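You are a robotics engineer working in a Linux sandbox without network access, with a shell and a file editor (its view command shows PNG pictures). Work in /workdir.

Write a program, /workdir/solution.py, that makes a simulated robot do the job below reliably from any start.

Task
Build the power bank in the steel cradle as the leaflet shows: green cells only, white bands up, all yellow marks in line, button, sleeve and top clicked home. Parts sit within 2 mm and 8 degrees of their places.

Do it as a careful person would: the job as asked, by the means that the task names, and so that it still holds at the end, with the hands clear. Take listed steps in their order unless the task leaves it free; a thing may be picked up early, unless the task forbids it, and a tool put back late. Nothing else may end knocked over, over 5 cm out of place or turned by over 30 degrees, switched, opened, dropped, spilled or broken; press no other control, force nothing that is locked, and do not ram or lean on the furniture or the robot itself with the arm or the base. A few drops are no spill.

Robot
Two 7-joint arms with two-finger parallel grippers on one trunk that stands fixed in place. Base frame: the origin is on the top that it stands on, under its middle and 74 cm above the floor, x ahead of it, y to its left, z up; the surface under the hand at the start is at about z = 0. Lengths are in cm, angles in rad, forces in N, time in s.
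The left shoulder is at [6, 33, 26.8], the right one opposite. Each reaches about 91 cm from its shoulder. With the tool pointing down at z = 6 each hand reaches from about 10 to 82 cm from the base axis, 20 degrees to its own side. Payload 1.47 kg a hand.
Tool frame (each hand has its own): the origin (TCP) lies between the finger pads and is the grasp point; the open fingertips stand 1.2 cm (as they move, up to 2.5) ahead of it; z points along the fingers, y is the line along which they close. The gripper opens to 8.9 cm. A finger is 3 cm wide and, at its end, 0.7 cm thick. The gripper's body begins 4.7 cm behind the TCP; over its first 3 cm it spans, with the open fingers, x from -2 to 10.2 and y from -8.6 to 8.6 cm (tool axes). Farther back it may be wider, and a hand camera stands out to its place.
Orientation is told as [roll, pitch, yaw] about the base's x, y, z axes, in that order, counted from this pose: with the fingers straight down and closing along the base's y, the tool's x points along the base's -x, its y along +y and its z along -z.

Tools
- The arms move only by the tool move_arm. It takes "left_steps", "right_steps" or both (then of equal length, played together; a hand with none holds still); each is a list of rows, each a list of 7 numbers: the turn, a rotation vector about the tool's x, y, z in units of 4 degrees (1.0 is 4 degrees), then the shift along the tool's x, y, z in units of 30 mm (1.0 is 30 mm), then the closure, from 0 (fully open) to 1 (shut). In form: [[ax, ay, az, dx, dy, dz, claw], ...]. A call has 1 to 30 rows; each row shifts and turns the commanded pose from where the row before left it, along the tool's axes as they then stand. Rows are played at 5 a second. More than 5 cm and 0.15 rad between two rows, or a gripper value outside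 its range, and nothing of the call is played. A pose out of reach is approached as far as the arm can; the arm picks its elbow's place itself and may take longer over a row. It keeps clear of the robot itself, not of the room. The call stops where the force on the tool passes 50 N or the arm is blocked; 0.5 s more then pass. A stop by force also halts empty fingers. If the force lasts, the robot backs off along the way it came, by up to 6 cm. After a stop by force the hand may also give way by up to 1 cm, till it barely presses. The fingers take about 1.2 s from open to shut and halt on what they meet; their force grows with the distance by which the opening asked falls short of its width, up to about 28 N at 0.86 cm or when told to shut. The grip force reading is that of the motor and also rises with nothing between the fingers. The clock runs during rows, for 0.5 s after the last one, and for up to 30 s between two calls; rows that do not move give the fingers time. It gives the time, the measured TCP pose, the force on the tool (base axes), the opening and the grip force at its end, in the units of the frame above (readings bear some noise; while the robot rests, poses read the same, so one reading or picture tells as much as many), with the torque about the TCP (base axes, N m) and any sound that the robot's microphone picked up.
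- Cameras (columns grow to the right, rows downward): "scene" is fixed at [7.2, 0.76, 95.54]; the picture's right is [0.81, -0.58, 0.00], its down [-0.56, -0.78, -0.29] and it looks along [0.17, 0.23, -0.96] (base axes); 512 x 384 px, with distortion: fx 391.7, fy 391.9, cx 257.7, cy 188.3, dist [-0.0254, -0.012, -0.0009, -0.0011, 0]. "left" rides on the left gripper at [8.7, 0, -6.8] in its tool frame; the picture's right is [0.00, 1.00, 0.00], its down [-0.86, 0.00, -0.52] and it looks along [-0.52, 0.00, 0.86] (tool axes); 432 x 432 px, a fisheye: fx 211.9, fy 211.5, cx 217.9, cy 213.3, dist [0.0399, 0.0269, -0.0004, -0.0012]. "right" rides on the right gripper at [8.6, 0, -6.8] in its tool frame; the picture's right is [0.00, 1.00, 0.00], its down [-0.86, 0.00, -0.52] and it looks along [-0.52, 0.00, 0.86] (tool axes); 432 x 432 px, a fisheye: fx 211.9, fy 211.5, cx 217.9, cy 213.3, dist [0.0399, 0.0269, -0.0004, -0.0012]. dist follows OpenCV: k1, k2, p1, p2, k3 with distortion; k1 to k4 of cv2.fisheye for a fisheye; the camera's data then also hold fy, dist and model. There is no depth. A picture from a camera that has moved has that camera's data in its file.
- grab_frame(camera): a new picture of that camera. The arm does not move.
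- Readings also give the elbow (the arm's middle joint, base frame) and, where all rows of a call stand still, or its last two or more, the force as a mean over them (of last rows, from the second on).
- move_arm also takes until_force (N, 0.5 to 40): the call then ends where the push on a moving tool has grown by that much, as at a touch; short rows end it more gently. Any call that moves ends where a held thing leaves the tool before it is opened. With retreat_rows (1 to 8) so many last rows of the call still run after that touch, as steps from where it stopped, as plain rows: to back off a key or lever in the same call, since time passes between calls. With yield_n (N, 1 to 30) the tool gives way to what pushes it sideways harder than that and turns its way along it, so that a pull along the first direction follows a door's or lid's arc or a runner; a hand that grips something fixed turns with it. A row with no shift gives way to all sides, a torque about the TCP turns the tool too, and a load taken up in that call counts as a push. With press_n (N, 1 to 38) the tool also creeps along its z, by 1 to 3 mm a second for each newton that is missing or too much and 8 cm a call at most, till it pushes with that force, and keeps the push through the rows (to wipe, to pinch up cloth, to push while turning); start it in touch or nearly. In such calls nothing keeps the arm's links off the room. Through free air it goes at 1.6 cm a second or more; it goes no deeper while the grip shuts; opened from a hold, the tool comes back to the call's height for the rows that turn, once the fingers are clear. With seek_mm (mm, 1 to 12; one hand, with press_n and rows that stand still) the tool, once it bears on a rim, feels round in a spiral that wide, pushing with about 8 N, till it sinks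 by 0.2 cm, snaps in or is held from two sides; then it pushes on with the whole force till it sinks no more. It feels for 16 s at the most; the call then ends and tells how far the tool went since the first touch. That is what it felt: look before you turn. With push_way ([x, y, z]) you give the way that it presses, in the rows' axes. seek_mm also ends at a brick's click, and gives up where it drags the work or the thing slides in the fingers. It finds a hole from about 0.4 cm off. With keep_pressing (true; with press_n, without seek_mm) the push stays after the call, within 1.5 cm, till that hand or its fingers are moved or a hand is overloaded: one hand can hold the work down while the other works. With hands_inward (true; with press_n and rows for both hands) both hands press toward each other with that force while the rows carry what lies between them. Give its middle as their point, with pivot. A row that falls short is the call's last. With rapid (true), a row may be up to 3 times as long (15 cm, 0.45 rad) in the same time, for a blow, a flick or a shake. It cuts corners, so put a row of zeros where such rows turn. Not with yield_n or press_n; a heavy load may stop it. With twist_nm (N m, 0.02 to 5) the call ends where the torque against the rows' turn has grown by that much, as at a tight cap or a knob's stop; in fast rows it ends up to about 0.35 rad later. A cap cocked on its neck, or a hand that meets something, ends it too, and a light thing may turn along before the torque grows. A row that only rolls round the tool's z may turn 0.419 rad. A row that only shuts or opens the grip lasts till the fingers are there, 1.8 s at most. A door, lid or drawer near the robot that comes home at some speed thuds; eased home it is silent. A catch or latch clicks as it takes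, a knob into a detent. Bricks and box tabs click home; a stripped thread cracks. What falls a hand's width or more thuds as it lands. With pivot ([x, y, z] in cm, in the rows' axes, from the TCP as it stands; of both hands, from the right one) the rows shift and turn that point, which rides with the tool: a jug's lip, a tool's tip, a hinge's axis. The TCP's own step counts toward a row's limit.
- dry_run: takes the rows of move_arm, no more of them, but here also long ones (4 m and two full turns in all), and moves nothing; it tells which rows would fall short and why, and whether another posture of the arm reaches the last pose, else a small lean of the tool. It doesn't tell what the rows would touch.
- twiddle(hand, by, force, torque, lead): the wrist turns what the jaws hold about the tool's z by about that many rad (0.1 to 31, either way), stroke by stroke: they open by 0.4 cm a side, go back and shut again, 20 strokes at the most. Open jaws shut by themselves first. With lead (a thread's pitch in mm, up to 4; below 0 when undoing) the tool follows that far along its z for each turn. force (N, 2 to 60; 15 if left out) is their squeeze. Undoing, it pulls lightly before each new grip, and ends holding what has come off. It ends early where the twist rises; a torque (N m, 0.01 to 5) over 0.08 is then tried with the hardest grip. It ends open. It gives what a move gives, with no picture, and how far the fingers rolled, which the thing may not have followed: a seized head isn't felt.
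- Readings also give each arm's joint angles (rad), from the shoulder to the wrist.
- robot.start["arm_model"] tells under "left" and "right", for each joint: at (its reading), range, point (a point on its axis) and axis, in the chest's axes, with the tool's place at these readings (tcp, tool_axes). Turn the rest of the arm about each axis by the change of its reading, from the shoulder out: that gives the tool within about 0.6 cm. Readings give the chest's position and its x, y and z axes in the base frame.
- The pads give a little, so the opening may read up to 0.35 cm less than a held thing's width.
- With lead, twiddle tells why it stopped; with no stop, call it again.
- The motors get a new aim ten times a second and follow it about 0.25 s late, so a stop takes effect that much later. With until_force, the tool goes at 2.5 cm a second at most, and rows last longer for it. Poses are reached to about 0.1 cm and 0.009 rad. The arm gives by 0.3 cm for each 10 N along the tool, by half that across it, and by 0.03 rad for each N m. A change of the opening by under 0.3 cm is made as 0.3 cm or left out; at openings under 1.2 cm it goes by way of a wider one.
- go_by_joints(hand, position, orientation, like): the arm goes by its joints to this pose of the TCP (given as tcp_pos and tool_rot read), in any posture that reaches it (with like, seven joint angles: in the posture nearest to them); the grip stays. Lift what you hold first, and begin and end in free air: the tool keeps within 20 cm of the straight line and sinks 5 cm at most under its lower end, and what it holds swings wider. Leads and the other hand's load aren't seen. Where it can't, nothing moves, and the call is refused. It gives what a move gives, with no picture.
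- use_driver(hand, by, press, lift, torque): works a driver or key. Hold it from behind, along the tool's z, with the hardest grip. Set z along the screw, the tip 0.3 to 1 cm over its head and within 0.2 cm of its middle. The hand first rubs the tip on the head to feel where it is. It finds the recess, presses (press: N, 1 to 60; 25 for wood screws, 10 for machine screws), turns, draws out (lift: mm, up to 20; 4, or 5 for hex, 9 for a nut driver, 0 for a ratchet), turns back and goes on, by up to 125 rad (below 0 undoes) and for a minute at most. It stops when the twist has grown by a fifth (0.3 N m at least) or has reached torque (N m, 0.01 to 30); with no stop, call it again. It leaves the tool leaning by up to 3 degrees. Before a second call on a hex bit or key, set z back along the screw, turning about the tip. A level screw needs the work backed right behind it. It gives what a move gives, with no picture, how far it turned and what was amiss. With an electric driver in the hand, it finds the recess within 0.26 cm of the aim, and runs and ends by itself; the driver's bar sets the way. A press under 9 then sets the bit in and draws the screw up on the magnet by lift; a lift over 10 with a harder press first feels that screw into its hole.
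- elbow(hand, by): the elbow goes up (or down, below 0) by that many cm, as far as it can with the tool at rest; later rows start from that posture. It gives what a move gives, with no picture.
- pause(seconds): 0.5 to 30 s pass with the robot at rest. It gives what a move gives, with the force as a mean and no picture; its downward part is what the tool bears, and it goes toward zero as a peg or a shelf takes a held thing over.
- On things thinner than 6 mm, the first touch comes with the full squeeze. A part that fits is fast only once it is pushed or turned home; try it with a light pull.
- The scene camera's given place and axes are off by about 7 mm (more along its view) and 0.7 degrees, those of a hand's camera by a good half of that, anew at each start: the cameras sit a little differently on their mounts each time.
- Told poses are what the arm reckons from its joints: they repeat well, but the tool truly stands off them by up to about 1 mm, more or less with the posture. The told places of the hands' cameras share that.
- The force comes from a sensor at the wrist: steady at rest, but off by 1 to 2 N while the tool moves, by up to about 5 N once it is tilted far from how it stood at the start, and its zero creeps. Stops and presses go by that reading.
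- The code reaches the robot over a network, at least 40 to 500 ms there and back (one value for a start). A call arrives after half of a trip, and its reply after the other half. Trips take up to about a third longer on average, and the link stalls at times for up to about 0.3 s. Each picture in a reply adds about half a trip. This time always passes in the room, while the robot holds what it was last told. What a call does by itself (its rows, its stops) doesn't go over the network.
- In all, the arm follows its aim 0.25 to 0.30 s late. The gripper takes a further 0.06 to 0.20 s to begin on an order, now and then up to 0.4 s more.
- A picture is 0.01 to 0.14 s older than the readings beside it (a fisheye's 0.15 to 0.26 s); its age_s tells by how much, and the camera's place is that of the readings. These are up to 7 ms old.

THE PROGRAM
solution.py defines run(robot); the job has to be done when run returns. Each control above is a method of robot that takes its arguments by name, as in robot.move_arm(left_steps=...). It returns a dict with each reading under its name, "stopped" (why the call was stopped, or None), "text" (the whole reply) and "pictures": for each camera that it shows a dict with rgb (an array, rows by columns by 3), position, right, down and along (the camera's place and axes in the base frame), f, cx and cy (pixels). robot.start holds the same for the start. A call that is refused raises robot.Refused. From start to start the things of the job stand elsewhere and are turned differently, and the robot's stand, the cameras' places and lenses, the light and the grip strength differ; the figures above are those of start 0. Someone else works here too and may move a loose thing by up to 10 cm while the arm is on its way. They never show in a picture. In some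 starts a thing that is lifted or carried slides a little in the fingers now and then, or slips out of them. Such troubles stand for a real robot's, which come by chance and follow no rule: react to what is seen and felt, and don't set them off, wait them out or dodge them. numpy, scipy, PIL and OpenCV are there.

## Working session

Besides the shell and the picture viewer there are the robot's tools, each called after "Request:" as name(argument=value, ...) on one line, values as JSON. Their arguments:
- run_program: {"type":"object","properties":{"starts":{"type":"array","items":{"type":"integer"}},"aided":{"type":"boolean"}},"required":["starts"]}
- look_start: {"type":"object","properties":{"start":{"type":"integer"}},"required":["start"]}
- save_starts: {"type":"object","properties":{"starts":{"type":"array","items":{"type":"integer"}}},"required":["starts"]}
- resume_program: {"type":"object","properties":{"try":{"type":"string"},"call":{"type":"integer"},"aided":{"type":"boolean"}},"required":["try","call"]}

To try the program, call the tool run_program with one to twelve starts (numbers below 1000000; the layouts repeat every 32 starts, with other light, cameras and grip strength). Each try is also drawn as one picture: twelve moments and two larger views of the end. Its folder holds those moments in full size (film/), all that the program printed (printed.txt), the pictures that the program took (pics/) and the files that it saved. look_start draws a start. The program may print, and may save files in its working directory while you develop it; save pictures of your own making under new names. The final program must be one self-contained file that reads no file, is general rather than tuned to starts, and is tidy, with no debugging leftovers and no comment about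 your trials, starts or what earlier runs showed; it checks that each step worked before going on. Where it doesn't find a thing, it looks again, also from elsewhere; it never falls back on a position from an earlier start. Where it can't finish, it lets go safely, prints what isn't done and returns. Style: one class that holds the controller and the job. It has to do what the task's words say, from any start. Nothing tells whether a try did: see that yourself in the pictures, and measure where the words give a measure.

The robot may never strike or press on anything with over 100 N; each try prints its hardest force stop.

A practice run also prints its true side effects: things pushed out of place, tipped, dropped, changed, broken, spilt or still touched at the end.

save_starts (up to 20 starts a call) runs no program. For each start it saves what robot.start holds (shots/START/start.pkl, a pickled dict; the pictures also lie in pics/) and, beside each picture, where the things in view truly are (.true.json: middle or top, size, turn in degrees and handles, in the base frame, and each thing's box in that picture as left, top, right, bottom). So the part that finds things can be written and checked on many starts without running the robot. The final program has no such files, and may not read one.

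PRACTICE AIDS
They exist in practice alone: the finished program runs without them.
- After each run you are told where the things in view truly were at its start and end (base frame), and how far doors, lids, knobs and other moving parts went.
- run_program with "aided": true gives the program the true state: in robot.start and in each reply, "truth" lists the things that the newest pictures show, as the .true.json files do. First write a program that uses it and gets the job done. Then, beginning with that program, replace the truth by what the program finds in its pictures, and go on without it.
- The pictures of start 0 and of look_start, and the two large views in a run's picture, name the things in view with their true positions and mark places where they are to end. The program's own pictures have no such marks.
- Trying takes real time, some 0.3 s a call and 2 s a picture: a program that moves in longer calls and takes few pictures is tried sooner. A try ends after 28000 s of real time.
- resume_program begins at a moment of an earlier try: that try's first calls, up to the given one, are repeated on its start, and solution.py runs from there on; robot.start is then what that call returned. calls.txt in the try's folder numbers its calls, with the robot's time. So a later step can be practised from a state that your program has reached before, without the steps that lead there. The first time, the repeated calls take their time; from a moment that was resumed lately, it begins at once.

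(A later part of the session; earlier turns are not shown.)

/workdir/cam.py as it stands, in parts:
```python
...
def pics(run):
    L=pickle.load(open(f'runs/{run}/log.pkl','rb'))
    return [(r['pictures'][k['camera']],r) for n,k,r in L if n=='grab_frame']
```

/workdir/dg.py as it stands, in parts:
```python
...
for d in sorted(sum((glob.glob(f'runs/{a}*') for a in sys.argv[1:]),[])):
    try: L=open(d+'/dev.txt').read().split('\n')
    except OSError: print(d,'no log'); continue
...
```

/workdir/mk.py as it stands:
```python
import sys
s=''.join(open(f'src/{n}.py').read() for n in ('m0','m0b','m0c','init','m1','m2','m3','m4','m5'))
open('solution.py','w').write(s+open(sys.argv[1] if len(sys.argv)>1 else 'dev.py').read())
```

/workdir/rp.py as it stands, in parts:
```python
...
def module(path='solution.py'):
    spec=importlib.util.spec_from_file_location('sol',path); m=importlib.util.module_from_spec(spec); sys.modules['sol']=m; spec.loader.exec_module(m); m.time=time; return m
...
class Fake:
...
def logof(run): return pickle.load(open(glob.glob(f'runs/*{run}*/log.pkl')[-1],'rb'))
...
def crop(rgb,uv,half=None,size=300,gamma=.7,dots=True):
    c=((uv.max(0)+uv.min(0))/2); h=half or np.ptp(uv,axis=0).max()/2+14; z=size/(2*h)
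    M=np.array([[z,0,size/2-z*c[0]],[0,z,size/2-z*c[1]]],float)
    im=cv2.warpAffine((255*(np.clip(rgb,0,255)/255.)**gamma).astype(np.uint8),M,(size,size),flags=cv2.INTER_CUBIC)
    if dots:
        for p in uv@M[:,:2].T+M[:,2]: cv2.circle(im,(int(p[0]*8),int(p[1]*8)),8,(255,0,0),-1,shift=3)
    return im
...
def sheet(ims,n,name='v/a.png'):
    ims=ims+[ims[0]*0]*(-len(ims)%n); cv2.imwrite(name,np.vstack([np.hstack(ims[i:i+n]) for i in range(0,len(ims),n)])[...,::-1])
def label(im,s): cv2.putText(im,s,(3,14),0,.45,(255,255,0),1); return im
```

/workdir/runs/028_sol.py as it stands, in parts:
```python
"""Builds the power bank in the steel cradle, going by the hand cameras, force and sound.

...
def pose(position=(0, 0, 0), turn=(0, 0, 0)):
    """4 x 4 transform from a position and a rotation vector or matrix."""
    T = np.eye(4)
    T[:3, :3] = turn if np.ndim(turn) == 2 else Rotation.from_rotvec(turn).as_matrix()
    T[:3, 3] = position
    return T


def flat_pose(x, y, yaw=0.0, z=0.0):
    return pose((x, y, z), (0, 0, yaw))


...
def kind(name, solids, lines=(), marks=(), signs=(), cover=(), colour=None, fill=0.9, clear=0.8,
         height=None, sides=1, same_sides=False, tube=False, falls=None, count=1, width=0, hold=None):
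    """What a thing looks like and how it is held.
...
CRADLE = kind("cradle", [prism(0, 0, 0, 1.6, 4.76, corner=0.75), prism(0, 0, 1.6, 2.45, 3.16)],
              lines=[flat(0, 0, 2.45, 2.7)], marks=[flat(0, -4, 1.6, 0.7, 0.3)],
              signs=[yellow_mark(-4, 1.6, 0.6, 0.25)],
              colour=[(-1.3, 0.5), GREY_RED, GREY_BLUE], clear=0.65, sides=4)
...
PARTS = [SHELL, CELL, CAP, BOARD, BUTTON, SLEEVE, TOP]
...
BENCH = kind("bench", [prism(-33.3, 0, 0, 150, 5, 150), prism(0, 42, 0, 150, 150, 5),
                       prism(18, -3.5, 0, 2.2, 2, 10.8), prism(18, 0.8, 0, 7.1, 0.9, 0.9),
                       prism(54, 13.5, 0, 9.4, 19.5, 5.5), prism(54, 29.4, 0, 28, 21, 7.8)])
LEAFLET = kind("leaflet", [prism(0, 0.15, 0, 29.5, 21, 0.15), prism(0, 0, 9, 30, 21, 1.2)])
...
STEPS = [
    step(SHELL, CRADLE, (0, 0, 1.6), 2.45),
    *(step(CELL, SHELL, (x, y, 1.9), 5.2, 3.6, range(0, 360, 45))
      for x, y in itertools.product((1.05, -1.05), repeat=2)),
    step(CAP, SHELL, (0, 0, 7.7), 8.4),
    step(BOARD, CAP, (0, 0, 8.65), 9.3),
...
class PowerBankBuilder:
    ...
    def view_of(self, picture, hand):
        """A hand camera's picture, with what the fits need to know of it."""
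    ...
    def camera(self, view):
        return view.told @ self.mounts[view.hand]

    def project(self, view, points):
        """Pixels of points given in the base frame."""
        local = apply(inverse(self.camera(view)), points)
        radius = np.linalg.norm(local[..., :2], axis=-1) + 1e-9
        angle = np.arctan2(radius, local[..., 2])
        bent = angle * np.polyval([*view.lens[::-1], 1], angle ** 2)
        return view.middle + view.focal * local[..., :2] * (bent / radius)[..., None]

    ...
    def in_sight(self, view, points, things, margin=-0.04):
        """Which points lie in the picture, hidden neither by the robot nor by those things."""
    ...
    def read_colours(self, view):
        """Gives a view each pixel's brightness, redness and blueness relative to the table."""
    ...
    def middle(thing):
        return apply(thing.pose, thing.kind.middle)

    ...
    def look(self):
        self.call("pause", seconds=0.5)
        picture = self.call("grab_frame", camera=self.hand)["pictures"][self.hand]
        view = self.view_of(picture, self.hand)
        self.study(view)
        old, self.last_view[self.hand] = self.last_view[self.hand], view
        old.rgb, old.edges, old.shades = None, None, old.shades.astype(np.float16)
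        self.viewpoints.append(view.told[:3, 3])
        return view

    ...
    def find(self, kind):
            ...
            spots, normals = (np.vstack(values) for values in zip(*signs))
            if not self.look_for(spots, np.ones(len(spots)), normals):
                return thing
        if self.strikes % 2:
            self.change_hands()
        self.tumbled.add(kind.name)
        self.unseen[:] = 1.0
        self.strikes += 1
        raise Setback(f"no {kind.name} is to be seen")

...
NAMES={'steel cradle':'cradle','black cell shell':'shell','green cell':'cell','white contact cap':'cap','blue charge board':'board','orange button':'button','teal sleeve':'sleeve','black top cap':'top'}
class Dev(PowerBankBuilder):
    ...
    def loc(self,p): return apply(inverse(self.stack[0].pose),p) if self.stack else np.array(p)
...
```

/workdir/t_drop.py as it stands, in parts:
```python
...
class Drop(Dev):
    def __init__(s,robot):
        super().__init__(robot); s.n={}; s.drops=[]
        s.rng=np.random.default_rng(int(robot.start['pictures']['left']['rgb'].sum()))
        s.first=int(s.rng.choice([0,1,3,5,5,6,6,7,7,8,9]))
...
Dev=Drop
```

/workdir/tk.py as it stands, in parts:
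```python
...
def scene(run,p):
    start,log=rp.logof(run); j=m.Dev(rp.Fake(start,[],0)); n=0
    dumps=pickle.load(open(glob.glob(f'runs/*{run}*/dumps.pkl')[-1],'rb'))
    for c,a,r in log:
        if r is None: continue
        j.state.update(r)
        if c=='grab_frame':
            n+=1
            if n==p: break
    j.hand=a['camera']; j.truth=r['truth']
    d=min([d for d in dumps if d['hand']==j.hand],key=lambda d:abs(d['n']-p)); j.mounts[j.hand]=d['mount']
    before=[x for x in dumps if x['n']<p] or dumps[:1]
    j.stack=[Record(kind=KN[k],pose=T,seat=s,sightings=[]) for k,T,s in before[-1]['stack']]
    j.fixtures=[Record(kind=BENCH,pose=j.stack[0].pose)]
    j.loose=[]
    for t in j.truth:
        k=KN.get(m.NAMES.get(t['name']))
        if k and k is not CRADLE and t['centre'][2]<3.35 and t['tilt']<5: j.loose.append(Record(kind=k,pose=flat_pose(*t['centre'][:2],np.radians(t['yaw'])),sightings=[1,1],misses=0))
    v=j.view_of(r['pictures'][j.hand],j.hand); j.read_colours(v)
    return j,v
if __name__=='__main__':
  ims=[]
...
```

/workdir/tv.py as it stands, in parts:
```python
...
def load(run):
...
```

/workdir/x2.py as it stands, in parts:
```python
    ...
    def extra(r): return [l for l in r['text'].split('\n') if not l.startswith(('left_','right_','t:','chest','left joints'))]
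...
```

```bash
cd /workdir; cat > dr.py <<'E'
import rp,pickle,glob,numpy as np,cv2
m=rp.module(); globals().update({k:v for k,v in vars(m).items() if not k.startswith('__')})
KN={k.name:k for k in PARTS+[CRADLE,BENCH,LEAFLET]}
def extract():
    """small case files: state+picture per view"""
    import os; os.makedirs('cases',exist_ok=True)
    for run in sorted(glob.glob('runs/0*/log.pkl')):
        d=run[:-8]; name=d[5:].replace('_start','_')
        if int(name[:3])<28 or glob.glob(f'cases/{name}_*'): continue
        drops=pickle.load(open(d+'/drops.pkl','rb')) if os.path.exists(d+'/drops.pkl') else []
        L=open(d+'/dev.txt').read().split('\n'); dumps=pickle.load(open(d+'/dumps.pkl','rb')); extra=[]
        for i,l in enumerate(L):
            if 'slipped' in l and not drops and any('is to be seen' in x for x in L[i:]) and not any('slipped' in x for x in L[i+1:]):
                extra.append((int(L[i-1].split(' p')[1].split(']')[0]),l.split()[2]))
        if not drops and not extra: continue
        start,log=pickle.load(open(run,'rb')); st=dict(start); pics=[]
        for c,a,r in log:
            if r is None: continue
            st.update(r)
            if c=='grab_frame': pics.append(({k:v for k,v in st.items() if k not in('pictures','text')},a['camera'],r['pictures'][a['camera']]))
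        for p,k in extra:
            ps=list(range(p+1,p+9)); seen=[t for q in ps for t in pics[q-1][0]['truth'] if m.NAMES.get(t['name'])==k]
            du=dumps[-1] if dumps else None
            T=[t for q in pics for t in q[0]['truth'] if t['name']=='steel cradle'][0]; C=flat_pose(*T['centre'][:2],np.radians(T['yaw']))
            mount=du['mount'] if du else pose([float(x) for x in L[-2].split('[')[-1].strip(']').split()])
            drops.append(dict(k=0 if k=='shell' else 9,pics=ps,truth=seen[0] if seen else None,fell=C,mount=mount,stack=du['stack'] if du else [('cradle',C,np.eye(4))],others=[o for o in du['others'] if o[0]!=k] if du else [('bench',C)]))
        for x in drops:
            x['views']=[pics[p-1] for p in x['pics']]; x['start']={k:v for k,v in start.items() if k!='pictures'}
            pickle.dump(x,open(f"cases/{name}_{x['pics'][-1]}.pkl",'wb'))
def case(f):
    x=pickle.load(open(f,'rb')); j=m.Dev(rp.Fake(x['start'],[],0)); j.say=lambda *a:None
    j.stack=[Record(kind=KN[k],pose=T,seat=s,sightings=[]) for k,T,s in x['stack']]; kind=STEPS[x['k']].kind; t=x['truth']
    O=[Record(kind=KN[k],pose=T,sightings=[1,1],misses=0) for k,T in x['others']]
    j.fixtures=[o for o in O if o.kind in (BENCH,LEAFLET)]
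    j.loose=[o for o in O if o.kind not in (BENCH,LEAFLET) and not(t and o.kind is kind and np.linalg.norm(j.middle(o)-t['centre'])<1.5)]
    views=[]
    for st,h,pic in x['views']:
        j.state.update(st); j.hand=h; j.mounts[h]=x['mount']; v=j.view_of(pic,h); j.read_colours(v); views.append(v)
    return j,views,STEPS[x['k']],t
if __name__=='__main__':
    extract(); ims=[]
    for f in sorted(glob.glob('cases/*')):
        j,views,step,t=case(f); print(f,step.kind.name,t and (j.loc(t['centre']),t['tilt']))
        if t and any(s in f for s in ('3008_90','3033_83','3034_258','3036_63','3037_115','3062','3047','3035_103')):
            c=np.array(t['centre']); vs=sorted(views,key=lambda v:np.linalg.norm(j.camera(v)[:3,3]-c)+99*(not j.in_sight(v,c[None],[])[0]))[:3]
            for v in vs: ims.append(rp.label(rp.crop(v.rgb,j.project(v,c[None]),half=1500/np.linalg.norm(j.camera(v)[:3,3]-c),size=220,dots=False),f[10:-4]))
    rp.sheet(ims,6)
E
python3 mk.py; python3 dr.py
```

```text
Traceback (most recent call last):
  File "/workdir/dr.py", line 41, in <module>
    extract(); ims=[]
    ~~~~~~~^^
  File "/workdir/dr.py", line 22, in extract
    ps=list(range(p+1,p+9)); seen=[t for q in ps for t in pics[q-1][0]['truth'] if m.NAMES.get(t['name'])==k]
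                                                          ~~~~^^^^^
IndexError: list index out of range
```

View /workdir/v/a.png

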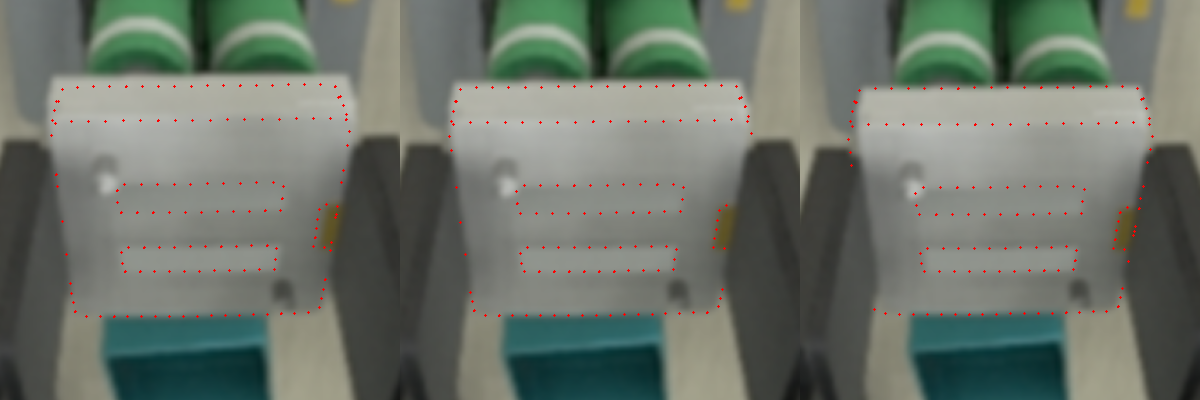

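```bash
cd /workdir; sed -i 's/ps=list(range(p+1,p+9))/ps=list(range(p+1,min(p+9,len(pics)+1)))/' dr.py; python3 dr.py
```

```text
cases/028_3011_17.pkl shell (array([0.01, 0.04, 3.4 ]), 0)
cases/028_3027_17.pkl shell (array([-0.19, -0.04,  3.4 ]), 0)
cases/029_3008_59.pkl cap (array([ 9.21, -4.23,  0.8 ]), 169)
cases/029_3008_90.pkl cap (array([ 4.93, 12.4 ,  1.2 ]), 159)
cases/029_3033_20.pkl cell (array([ 1.2 , 11.85,  0.91]), 90)
cases/029_3033_35.pkl cell (array([  7.67, -12.68,   0.9 ]), 90)
cases/029_3033_62.pkl cell (array([-0.92,  1.03,  5.21]), 0)
cases/029_3033_83.pkl cell (array([-1.63, -4.31,  4.91]), 0)
cases/029_3034_146.pkl board (array([-0.14, -0.02,  9.5 ]), 0)
cases/029_3034_155.pkl button (array([ -3.83, -20.01,   0.6 ]), 90)
cases/029_3034_219.pkl button (array([ -8.74, -11.03,   0.61]), 90)
cases/029_3034_258.pkl sleeve (array([-1.14, -0.09,  9.5 ]), 29)
cases/029_3034_48.pkl cap (array([ -0.31, -11.95,   0.8 ]), 169)
cases/029_3034_92.pkl cap (array([-8.07, -4.97,  0.81]), 169)
cases/029_3035_103.pkl top (array([8.53, 1.05, 0.6 ]), 180)
cases/029_3035_67.pkl sleeve (array([-8.62, -3.11,  2.5 ]), 90)
cases/029_3035_82.pkl sleeve (array([-11.23, -25.94,   2.5 ]), 90)
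cases/029_3036_63.pkl board (array([-0.6 ,  0.2 ,  9.99]), 12)
cases/029_3037_115.pkl cap (array([  9.97, -24.58,   2.2 ]), 90)
cases/029_3041_22.pkl cell (array([-14.4 ,  -0.61,   0.89]), 90)
cases/029_3041_37.pkl cell (array([9.71, 3.62, 0.89]), 90)
cases/029_3041_70.pkl cell (array([-3.19, 11.02,  0.89]), 90)
cases/029_3044_79.pkl top (array([ 0.07, -0.07,  9.79]), 0)
cases/029_3047_81.pkl top (array([ 0.17, -0.08,  9.81]), 0)
cases/029_3050_106.pkl button (array([ -4.19, -12.35,   0.59]), 90)
cases/029_3050_130.pkl sleeve (array([-15.64,  -0.34,   2.5 ]), 90)
cases/029_3050_145.pkl sleeve (array([-18.61, -19.  ,   2.49]), 90)
cases/029_3050_53.pkl board (array([0.12, 0.06, 9.49]), 0)
cases/029_3050_62.pkl button (array([  3.48, -20.17,   0.59]), 90)
cases/029_3055_17.pkl shell (array([0.04, 0.02, 3.4 ]), 0)
cases/029_3062_16.pkl shell (array([-0.42, -0.  ,  3.8 ]), 10)
```

View /workdir/v/a.png

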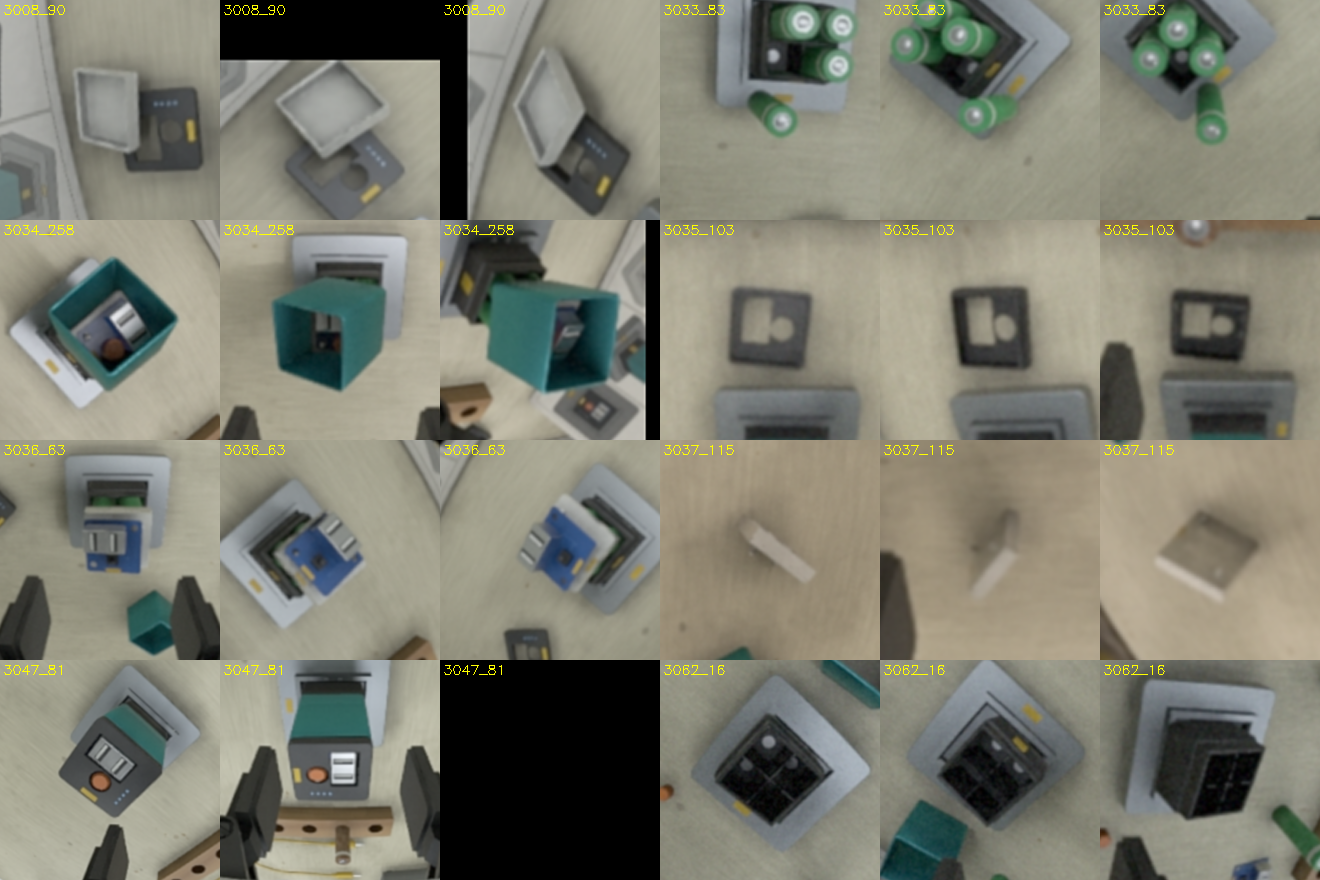

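```bash
cd /workdir; cat > tmp_s.py <<'E'
import rp,numpy as np,pickle
m=rp.module()
start,log=rp.logof('029_start3050'); j=m.Dev(rp.Fake(start,[],0)); n=0; ims=[]; L=[]
j.mounts['left']=pickle.load(open('runs/029_start3050/dumps.pkl','rb'))[-1]['mount']
for c,a,r in log:
    if r is None: continue
    j.state.update(r)
    if c=='grab_frame':
        n+=1; t=[t for t in r['truth'] if t['name']=='teal sleeve']
        if t and n>120:
            v=j.view_of(r['pictures']['left'],'left'); c=np.array(t[0]['centre']); d=np.linalg.norm(j.camera(v)[:3,3]-c)
            if d<15.5: ims.append(rp.label(rp.crop(r['pictures']['left']['rgb'],j.project(v,c[None]),half=1000/d,size=260,dots=False,gamma=.6),'%d tilt %d'%(n,t[0]['tilt'])))
print(len(ims)); rp.sheet(ims[::max(1,len(ims)//15)][:20],5)
E
python3 tmp_s.py; grep -E "sleeve" runs/029_start3050/dev.txt | grep -E "turning|put down|take" | cut -c1-170
```

```text
17
[557 t1359 p122] == take left sleeve err [-0.02  0.04  0.  ] 0.7 tilt 0/0 [-16.24   1.15   2.7 ] cost 1.1 room 4.0 tries 2
[592 t1430 p130]   turning left sleeve err [-0.07 -0.06  0.  ] 0.3 tilt 90/90 lean 0 -> 63 w 5.0 worth 5.2 room 4.0 q5 -0.2 cpu 2.5
[592 t1430 p130] == take left sleeve err [-0.07 -0.06  0.  ] 0.3 tilt 90/90 [-15.71  -0.4    2.5 ] cost 0.6 room 4.0 tries 0
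[625 t1507 p137] == take left sleeve err [-0.09 -0.03  0.01] -0.5 tilt 0/180 [-12.25  -9.78   2.7 ] cost 0.7 room 4.0 tries 2
[658 t1577 p145]   turning left sleeve err [0.14 0.08 0.01] 0.1 tilt 90/90 lean -20 -> 70 w 5.0 worth 6.6 room 4.0 q5 -0.6 cpu 7.0
[658 t1577 p145] == take left sleeve err [0.14 0.08 0.01] 0.1 tilt 90/90 [-18.47 -18.92   2.5 ] cost 1.1 room 4.0 tries 0
[694 t1661 p152] == take left sleeve err [0.04 0.09 0.01] -0.2 tilt 0/180 [-12.34 -13.99   2.7 ] cost 0.4 room 4.0 tries 2
```

View /workdir/v/a.png

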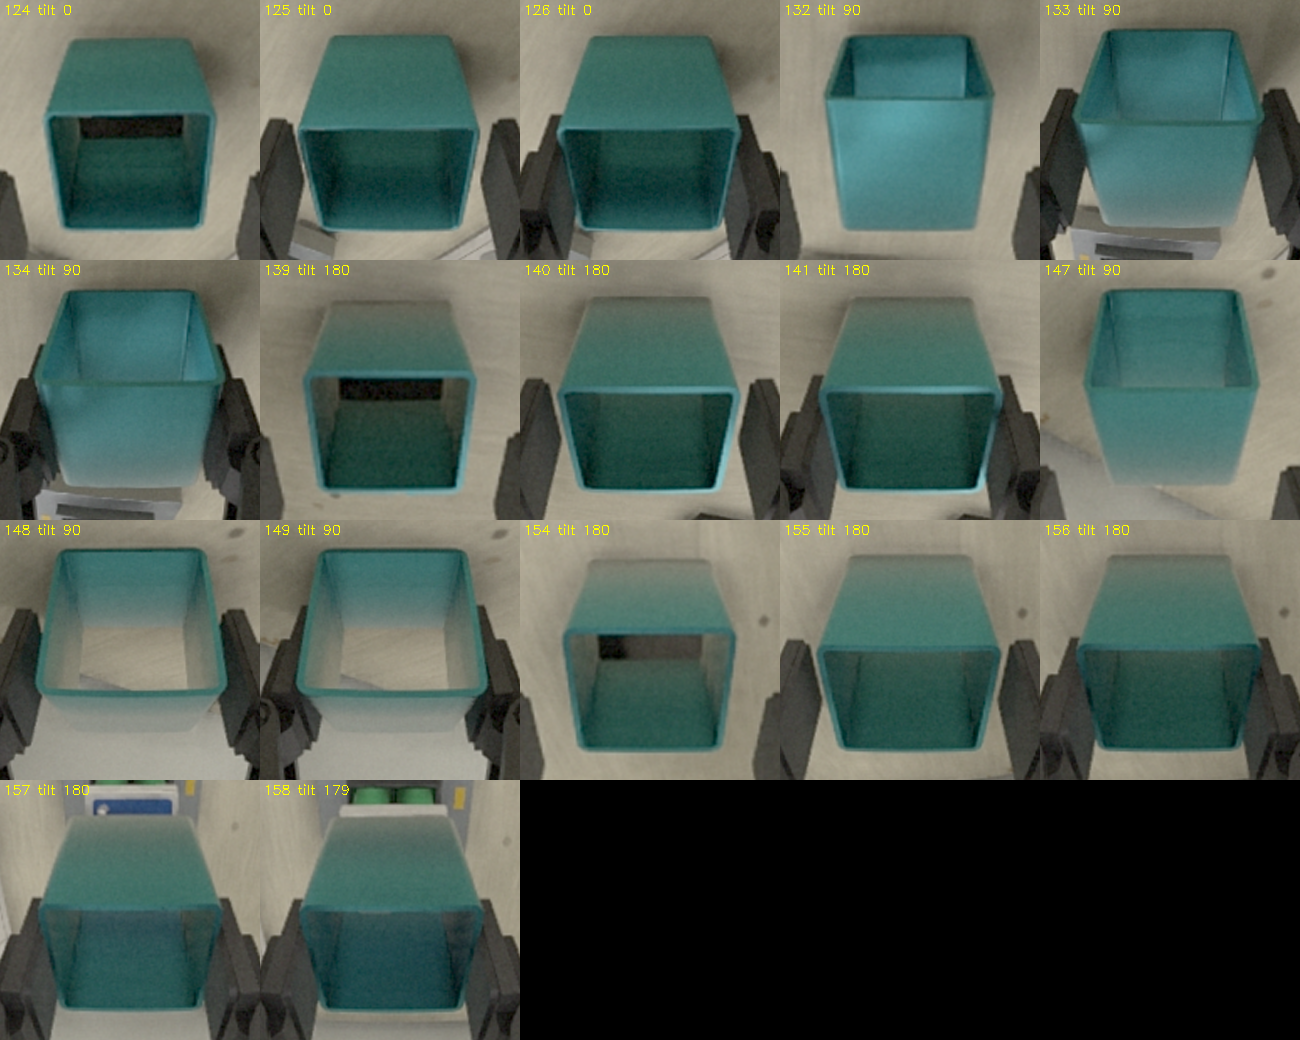

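```bash
cd /workdir; wc -l src/*.py; cat src/m0.py src/m0b.py
```

```text
    27 src/init.py
    92 src/m0.py
    28 src/m0b.py
   117 src/m0c.py
   370 src/m1.py
   165 src/m2.py
   283 src/m3.py
   553 src/m4.py
   198 src/m5.py
  1833 total
"""Builds the power bank in the steel cradle, going by the hand cameras, force and sound.

Wire models of the cradle and the parts are fitted to the pictures, which also corrects the
cameras' mounts. Each part is taken, measured in the fingers, lowered in by touch, clicked home
where it has to be, and looked at again. A part that was moved or dropped is searched for, and
one that lies badly is first turned upright or brought to a free spot. Lengths are in cm.
"""
import itertools
from contextlib import suppress
from types import SimpleNamespace as Record

import cv2
import numpy as np
from scipy.spatial.transform import Rotation

UP = np.array([0.0, 0.0, 1.0])
TOOL_DOWN = np.diag([-1.0, 1.0, -1.0])
FULL_OPENING = 8.88
OTHER = {"left": "right", "right": "left"}

# Capsules of the left arm standing upright (link, from, to, radius); the right arm mirrors it.
ARM_CAPSULES = [
    (0, (0, 0, 3), (0, 0, 26.8), 5.0), (1, (0, 0, 26.8), (0, -6, 26.8), 4.8),
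    (2, (0, -8, 26.8), (0, -8, 36.5), 4.7), (2, (0, -8, 36.5), (0, 0, 36.5), 4.7),
    (2, (0, 0, 36.5), (0, 0, 44), 4.7), (3, (0, 0, 45), (5.25, -3, 56.1), 4.5),
    (3, (5.25, -3, 56.1), (5.25, 5, 56.1), 4.4), (4, (5.25, 7.5, 56.1), (-2.5, 7.5, 64), 4.3),
    (4, (-2.5, 7.5, 64), (-2.5, 0, 64), 4.3), (4, (-2.5, 0, 64), (-2.5, 0, 71), 4.2),
    (5, (-2.5, 0, 72), (-2.5, 0, 76), 4.0), (5, (-2.5, 0, 76), (-2.5, 6, 85), 3.2),
    (5, (-2.5, 6, 85), (-2.5, 6, 90.4), 3.6), (6, (-2.5, 4.5, 90.4), (-2.5, -2, 90.4), 4.2),
    (6, (-2.5, -2, 90.4), (-10.1, 0, 88.5), 4.2), (6, (-10.1, 0, 88.5), (-10.1, 0, 101), 4.0)]
MAST_CAPSULES = [((0, 0, 2), (0, 0, 4), 5.0), ((-8, 0, 10), (7, 0, 10), 2.6),
                 ((2, 0, 10), (-15.5, 0, 68), 2.5), ((-17, 0, 72), (-17, 0, 83), 7.0)]
# The zone round an arm's foot, with its flange and plugs, that the robot keeps its hands out of.
FOOT_CAPSULES = [((1.7, 0, 5.5), (-2.7, 0, 5.5), 6.1), ((0.9, 0, 10), (-2.2, 0, 10), 6.0),
                 ((0.9, 0, 15), (-0.9, 0, 15), 5.9)]


def pose(position=(0, 0, 0), turn=(0, 0, 0)):
    """4 x 4 transform from a position and a rotation vector or matrix."""
    T = np.eye(4)
    T[:3, :3] = turn if np.ndim(turn) == 2 else Rotation.from_rotvec(turn).as_matrix()
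    T[:3, 3] = position
    return T


def flat_pose(x, y, yaw=0.0, z=0.0):
    return pose((x, y, z), (0, 0, yaw))


def inverse(T):
    return pose(-T[:3, :3].T @ T[:3, 3], T[:3, :3].T)


def apply(T, points):
    return np.asarray(points, float) @ T[:3, :3].T + T[:3, 3]


def turn_between(A, B):
    """Rotation vector that takes pose A's axes to B's, in A's axes."""
    return Rotation.from_matrix(A[:3, :3].T @ B[:3, :3]).as_rotvec()


def yaw_of(T):
    return np.arctan2(T[1, 0], T[0, 0])


def wrap(angle):
    return (angle + np.pi) % (2 * np.pi) - np.pi


def spin(axis, angles):
    """Rotation matrices about one axis for an array of angles."""
    K = np.cross(np.eye(3), axis)
    a = np.asarray(angles)[..., None, None]
    return np.eye(3) + np.sin(a) * K + (1 - np.cos(a)) * (K @ K)


def beads(start, end, radius):
    """A capsule as a row of spheres [x, y, z, radius]."""
    count = int(np.linalg.norm(np.subtract(end, start)) / (0.8 * radius)) + 2
    return np.column_stack([np.linspace(start, end, count), np.full(count, radius)])


def tip_ahead(opening):
    """How far the fingertips stand ahead of the TCP; the fingers swing on 5.5 cm links."""
    return np.sqrt(5.5 ** 2 - (opening / 2 - 0.9) ** 2) - 2.94


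class Setback(Exception):
    """A step did not work out; the message says what was seen or felt."""


def prism(x, y, low, high, half_x, half_y=None, corner=0.0):
    """An upright solid whose outline is a rounded rectangle, with points along that outline."""
    half = np.array([half_x, half_y or half_x])
    angles = np.concatenate([np.linspace(0, np.pi / 2, 10) + k * np.pi / 2 for k in range(4)])
    quarter = np.repeat([(1, 1), (-1, 1), (-1, -1), (1, -1)], 10, axis=0)
    ring = (x, y) + quarter * (half - corner) + corner * np.c_[np.cos(angles), np.sin(angles)]
    closed = np.vstack([ring, ring[:1]])
    run = np.r_[0, np.cumsum(np.linalg.norm(np.diff(closed, axis=0), axis=1))]
    count = int(np.clip(run[-1] / 0.25, 12, 90))
    spots = (np.arange(count) + 0.5) * run[-1] / count
    outline, ahead = (np.column_stack([np.interp(s, run, axis) for axis in closed.T])
                      for s in (spots, spots + 0.01))
    sides = np.c_[np.cos(np.arange(16) * np.pi / 8), np.sin(np.arange(16) * np.pi / 8)]
    return Record(middle=np.array([x, y, (low + high) / 2]), half=np.r_[half, (high - low) / 2],
                  low=low, high=high, ring=ring, outline=outline, along=(ahead - outline) / 0.01,
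                  normals=np.vstack([np.c_[sides, np.zeros(16)], UP, -UP]),
                  limits=np.r_[(sides @ ring.T).max(1), high, -low])


def disc(x, y, low, high, radius):
    return prism(x, y, low, high, radius, corner=radius)


def flat(x, y, z, half_x, half_y=None, corner=0.0):
    """An outline drawn on a level face."""
    return prism(x, y, z, z, half_x, half_y, corner)
```

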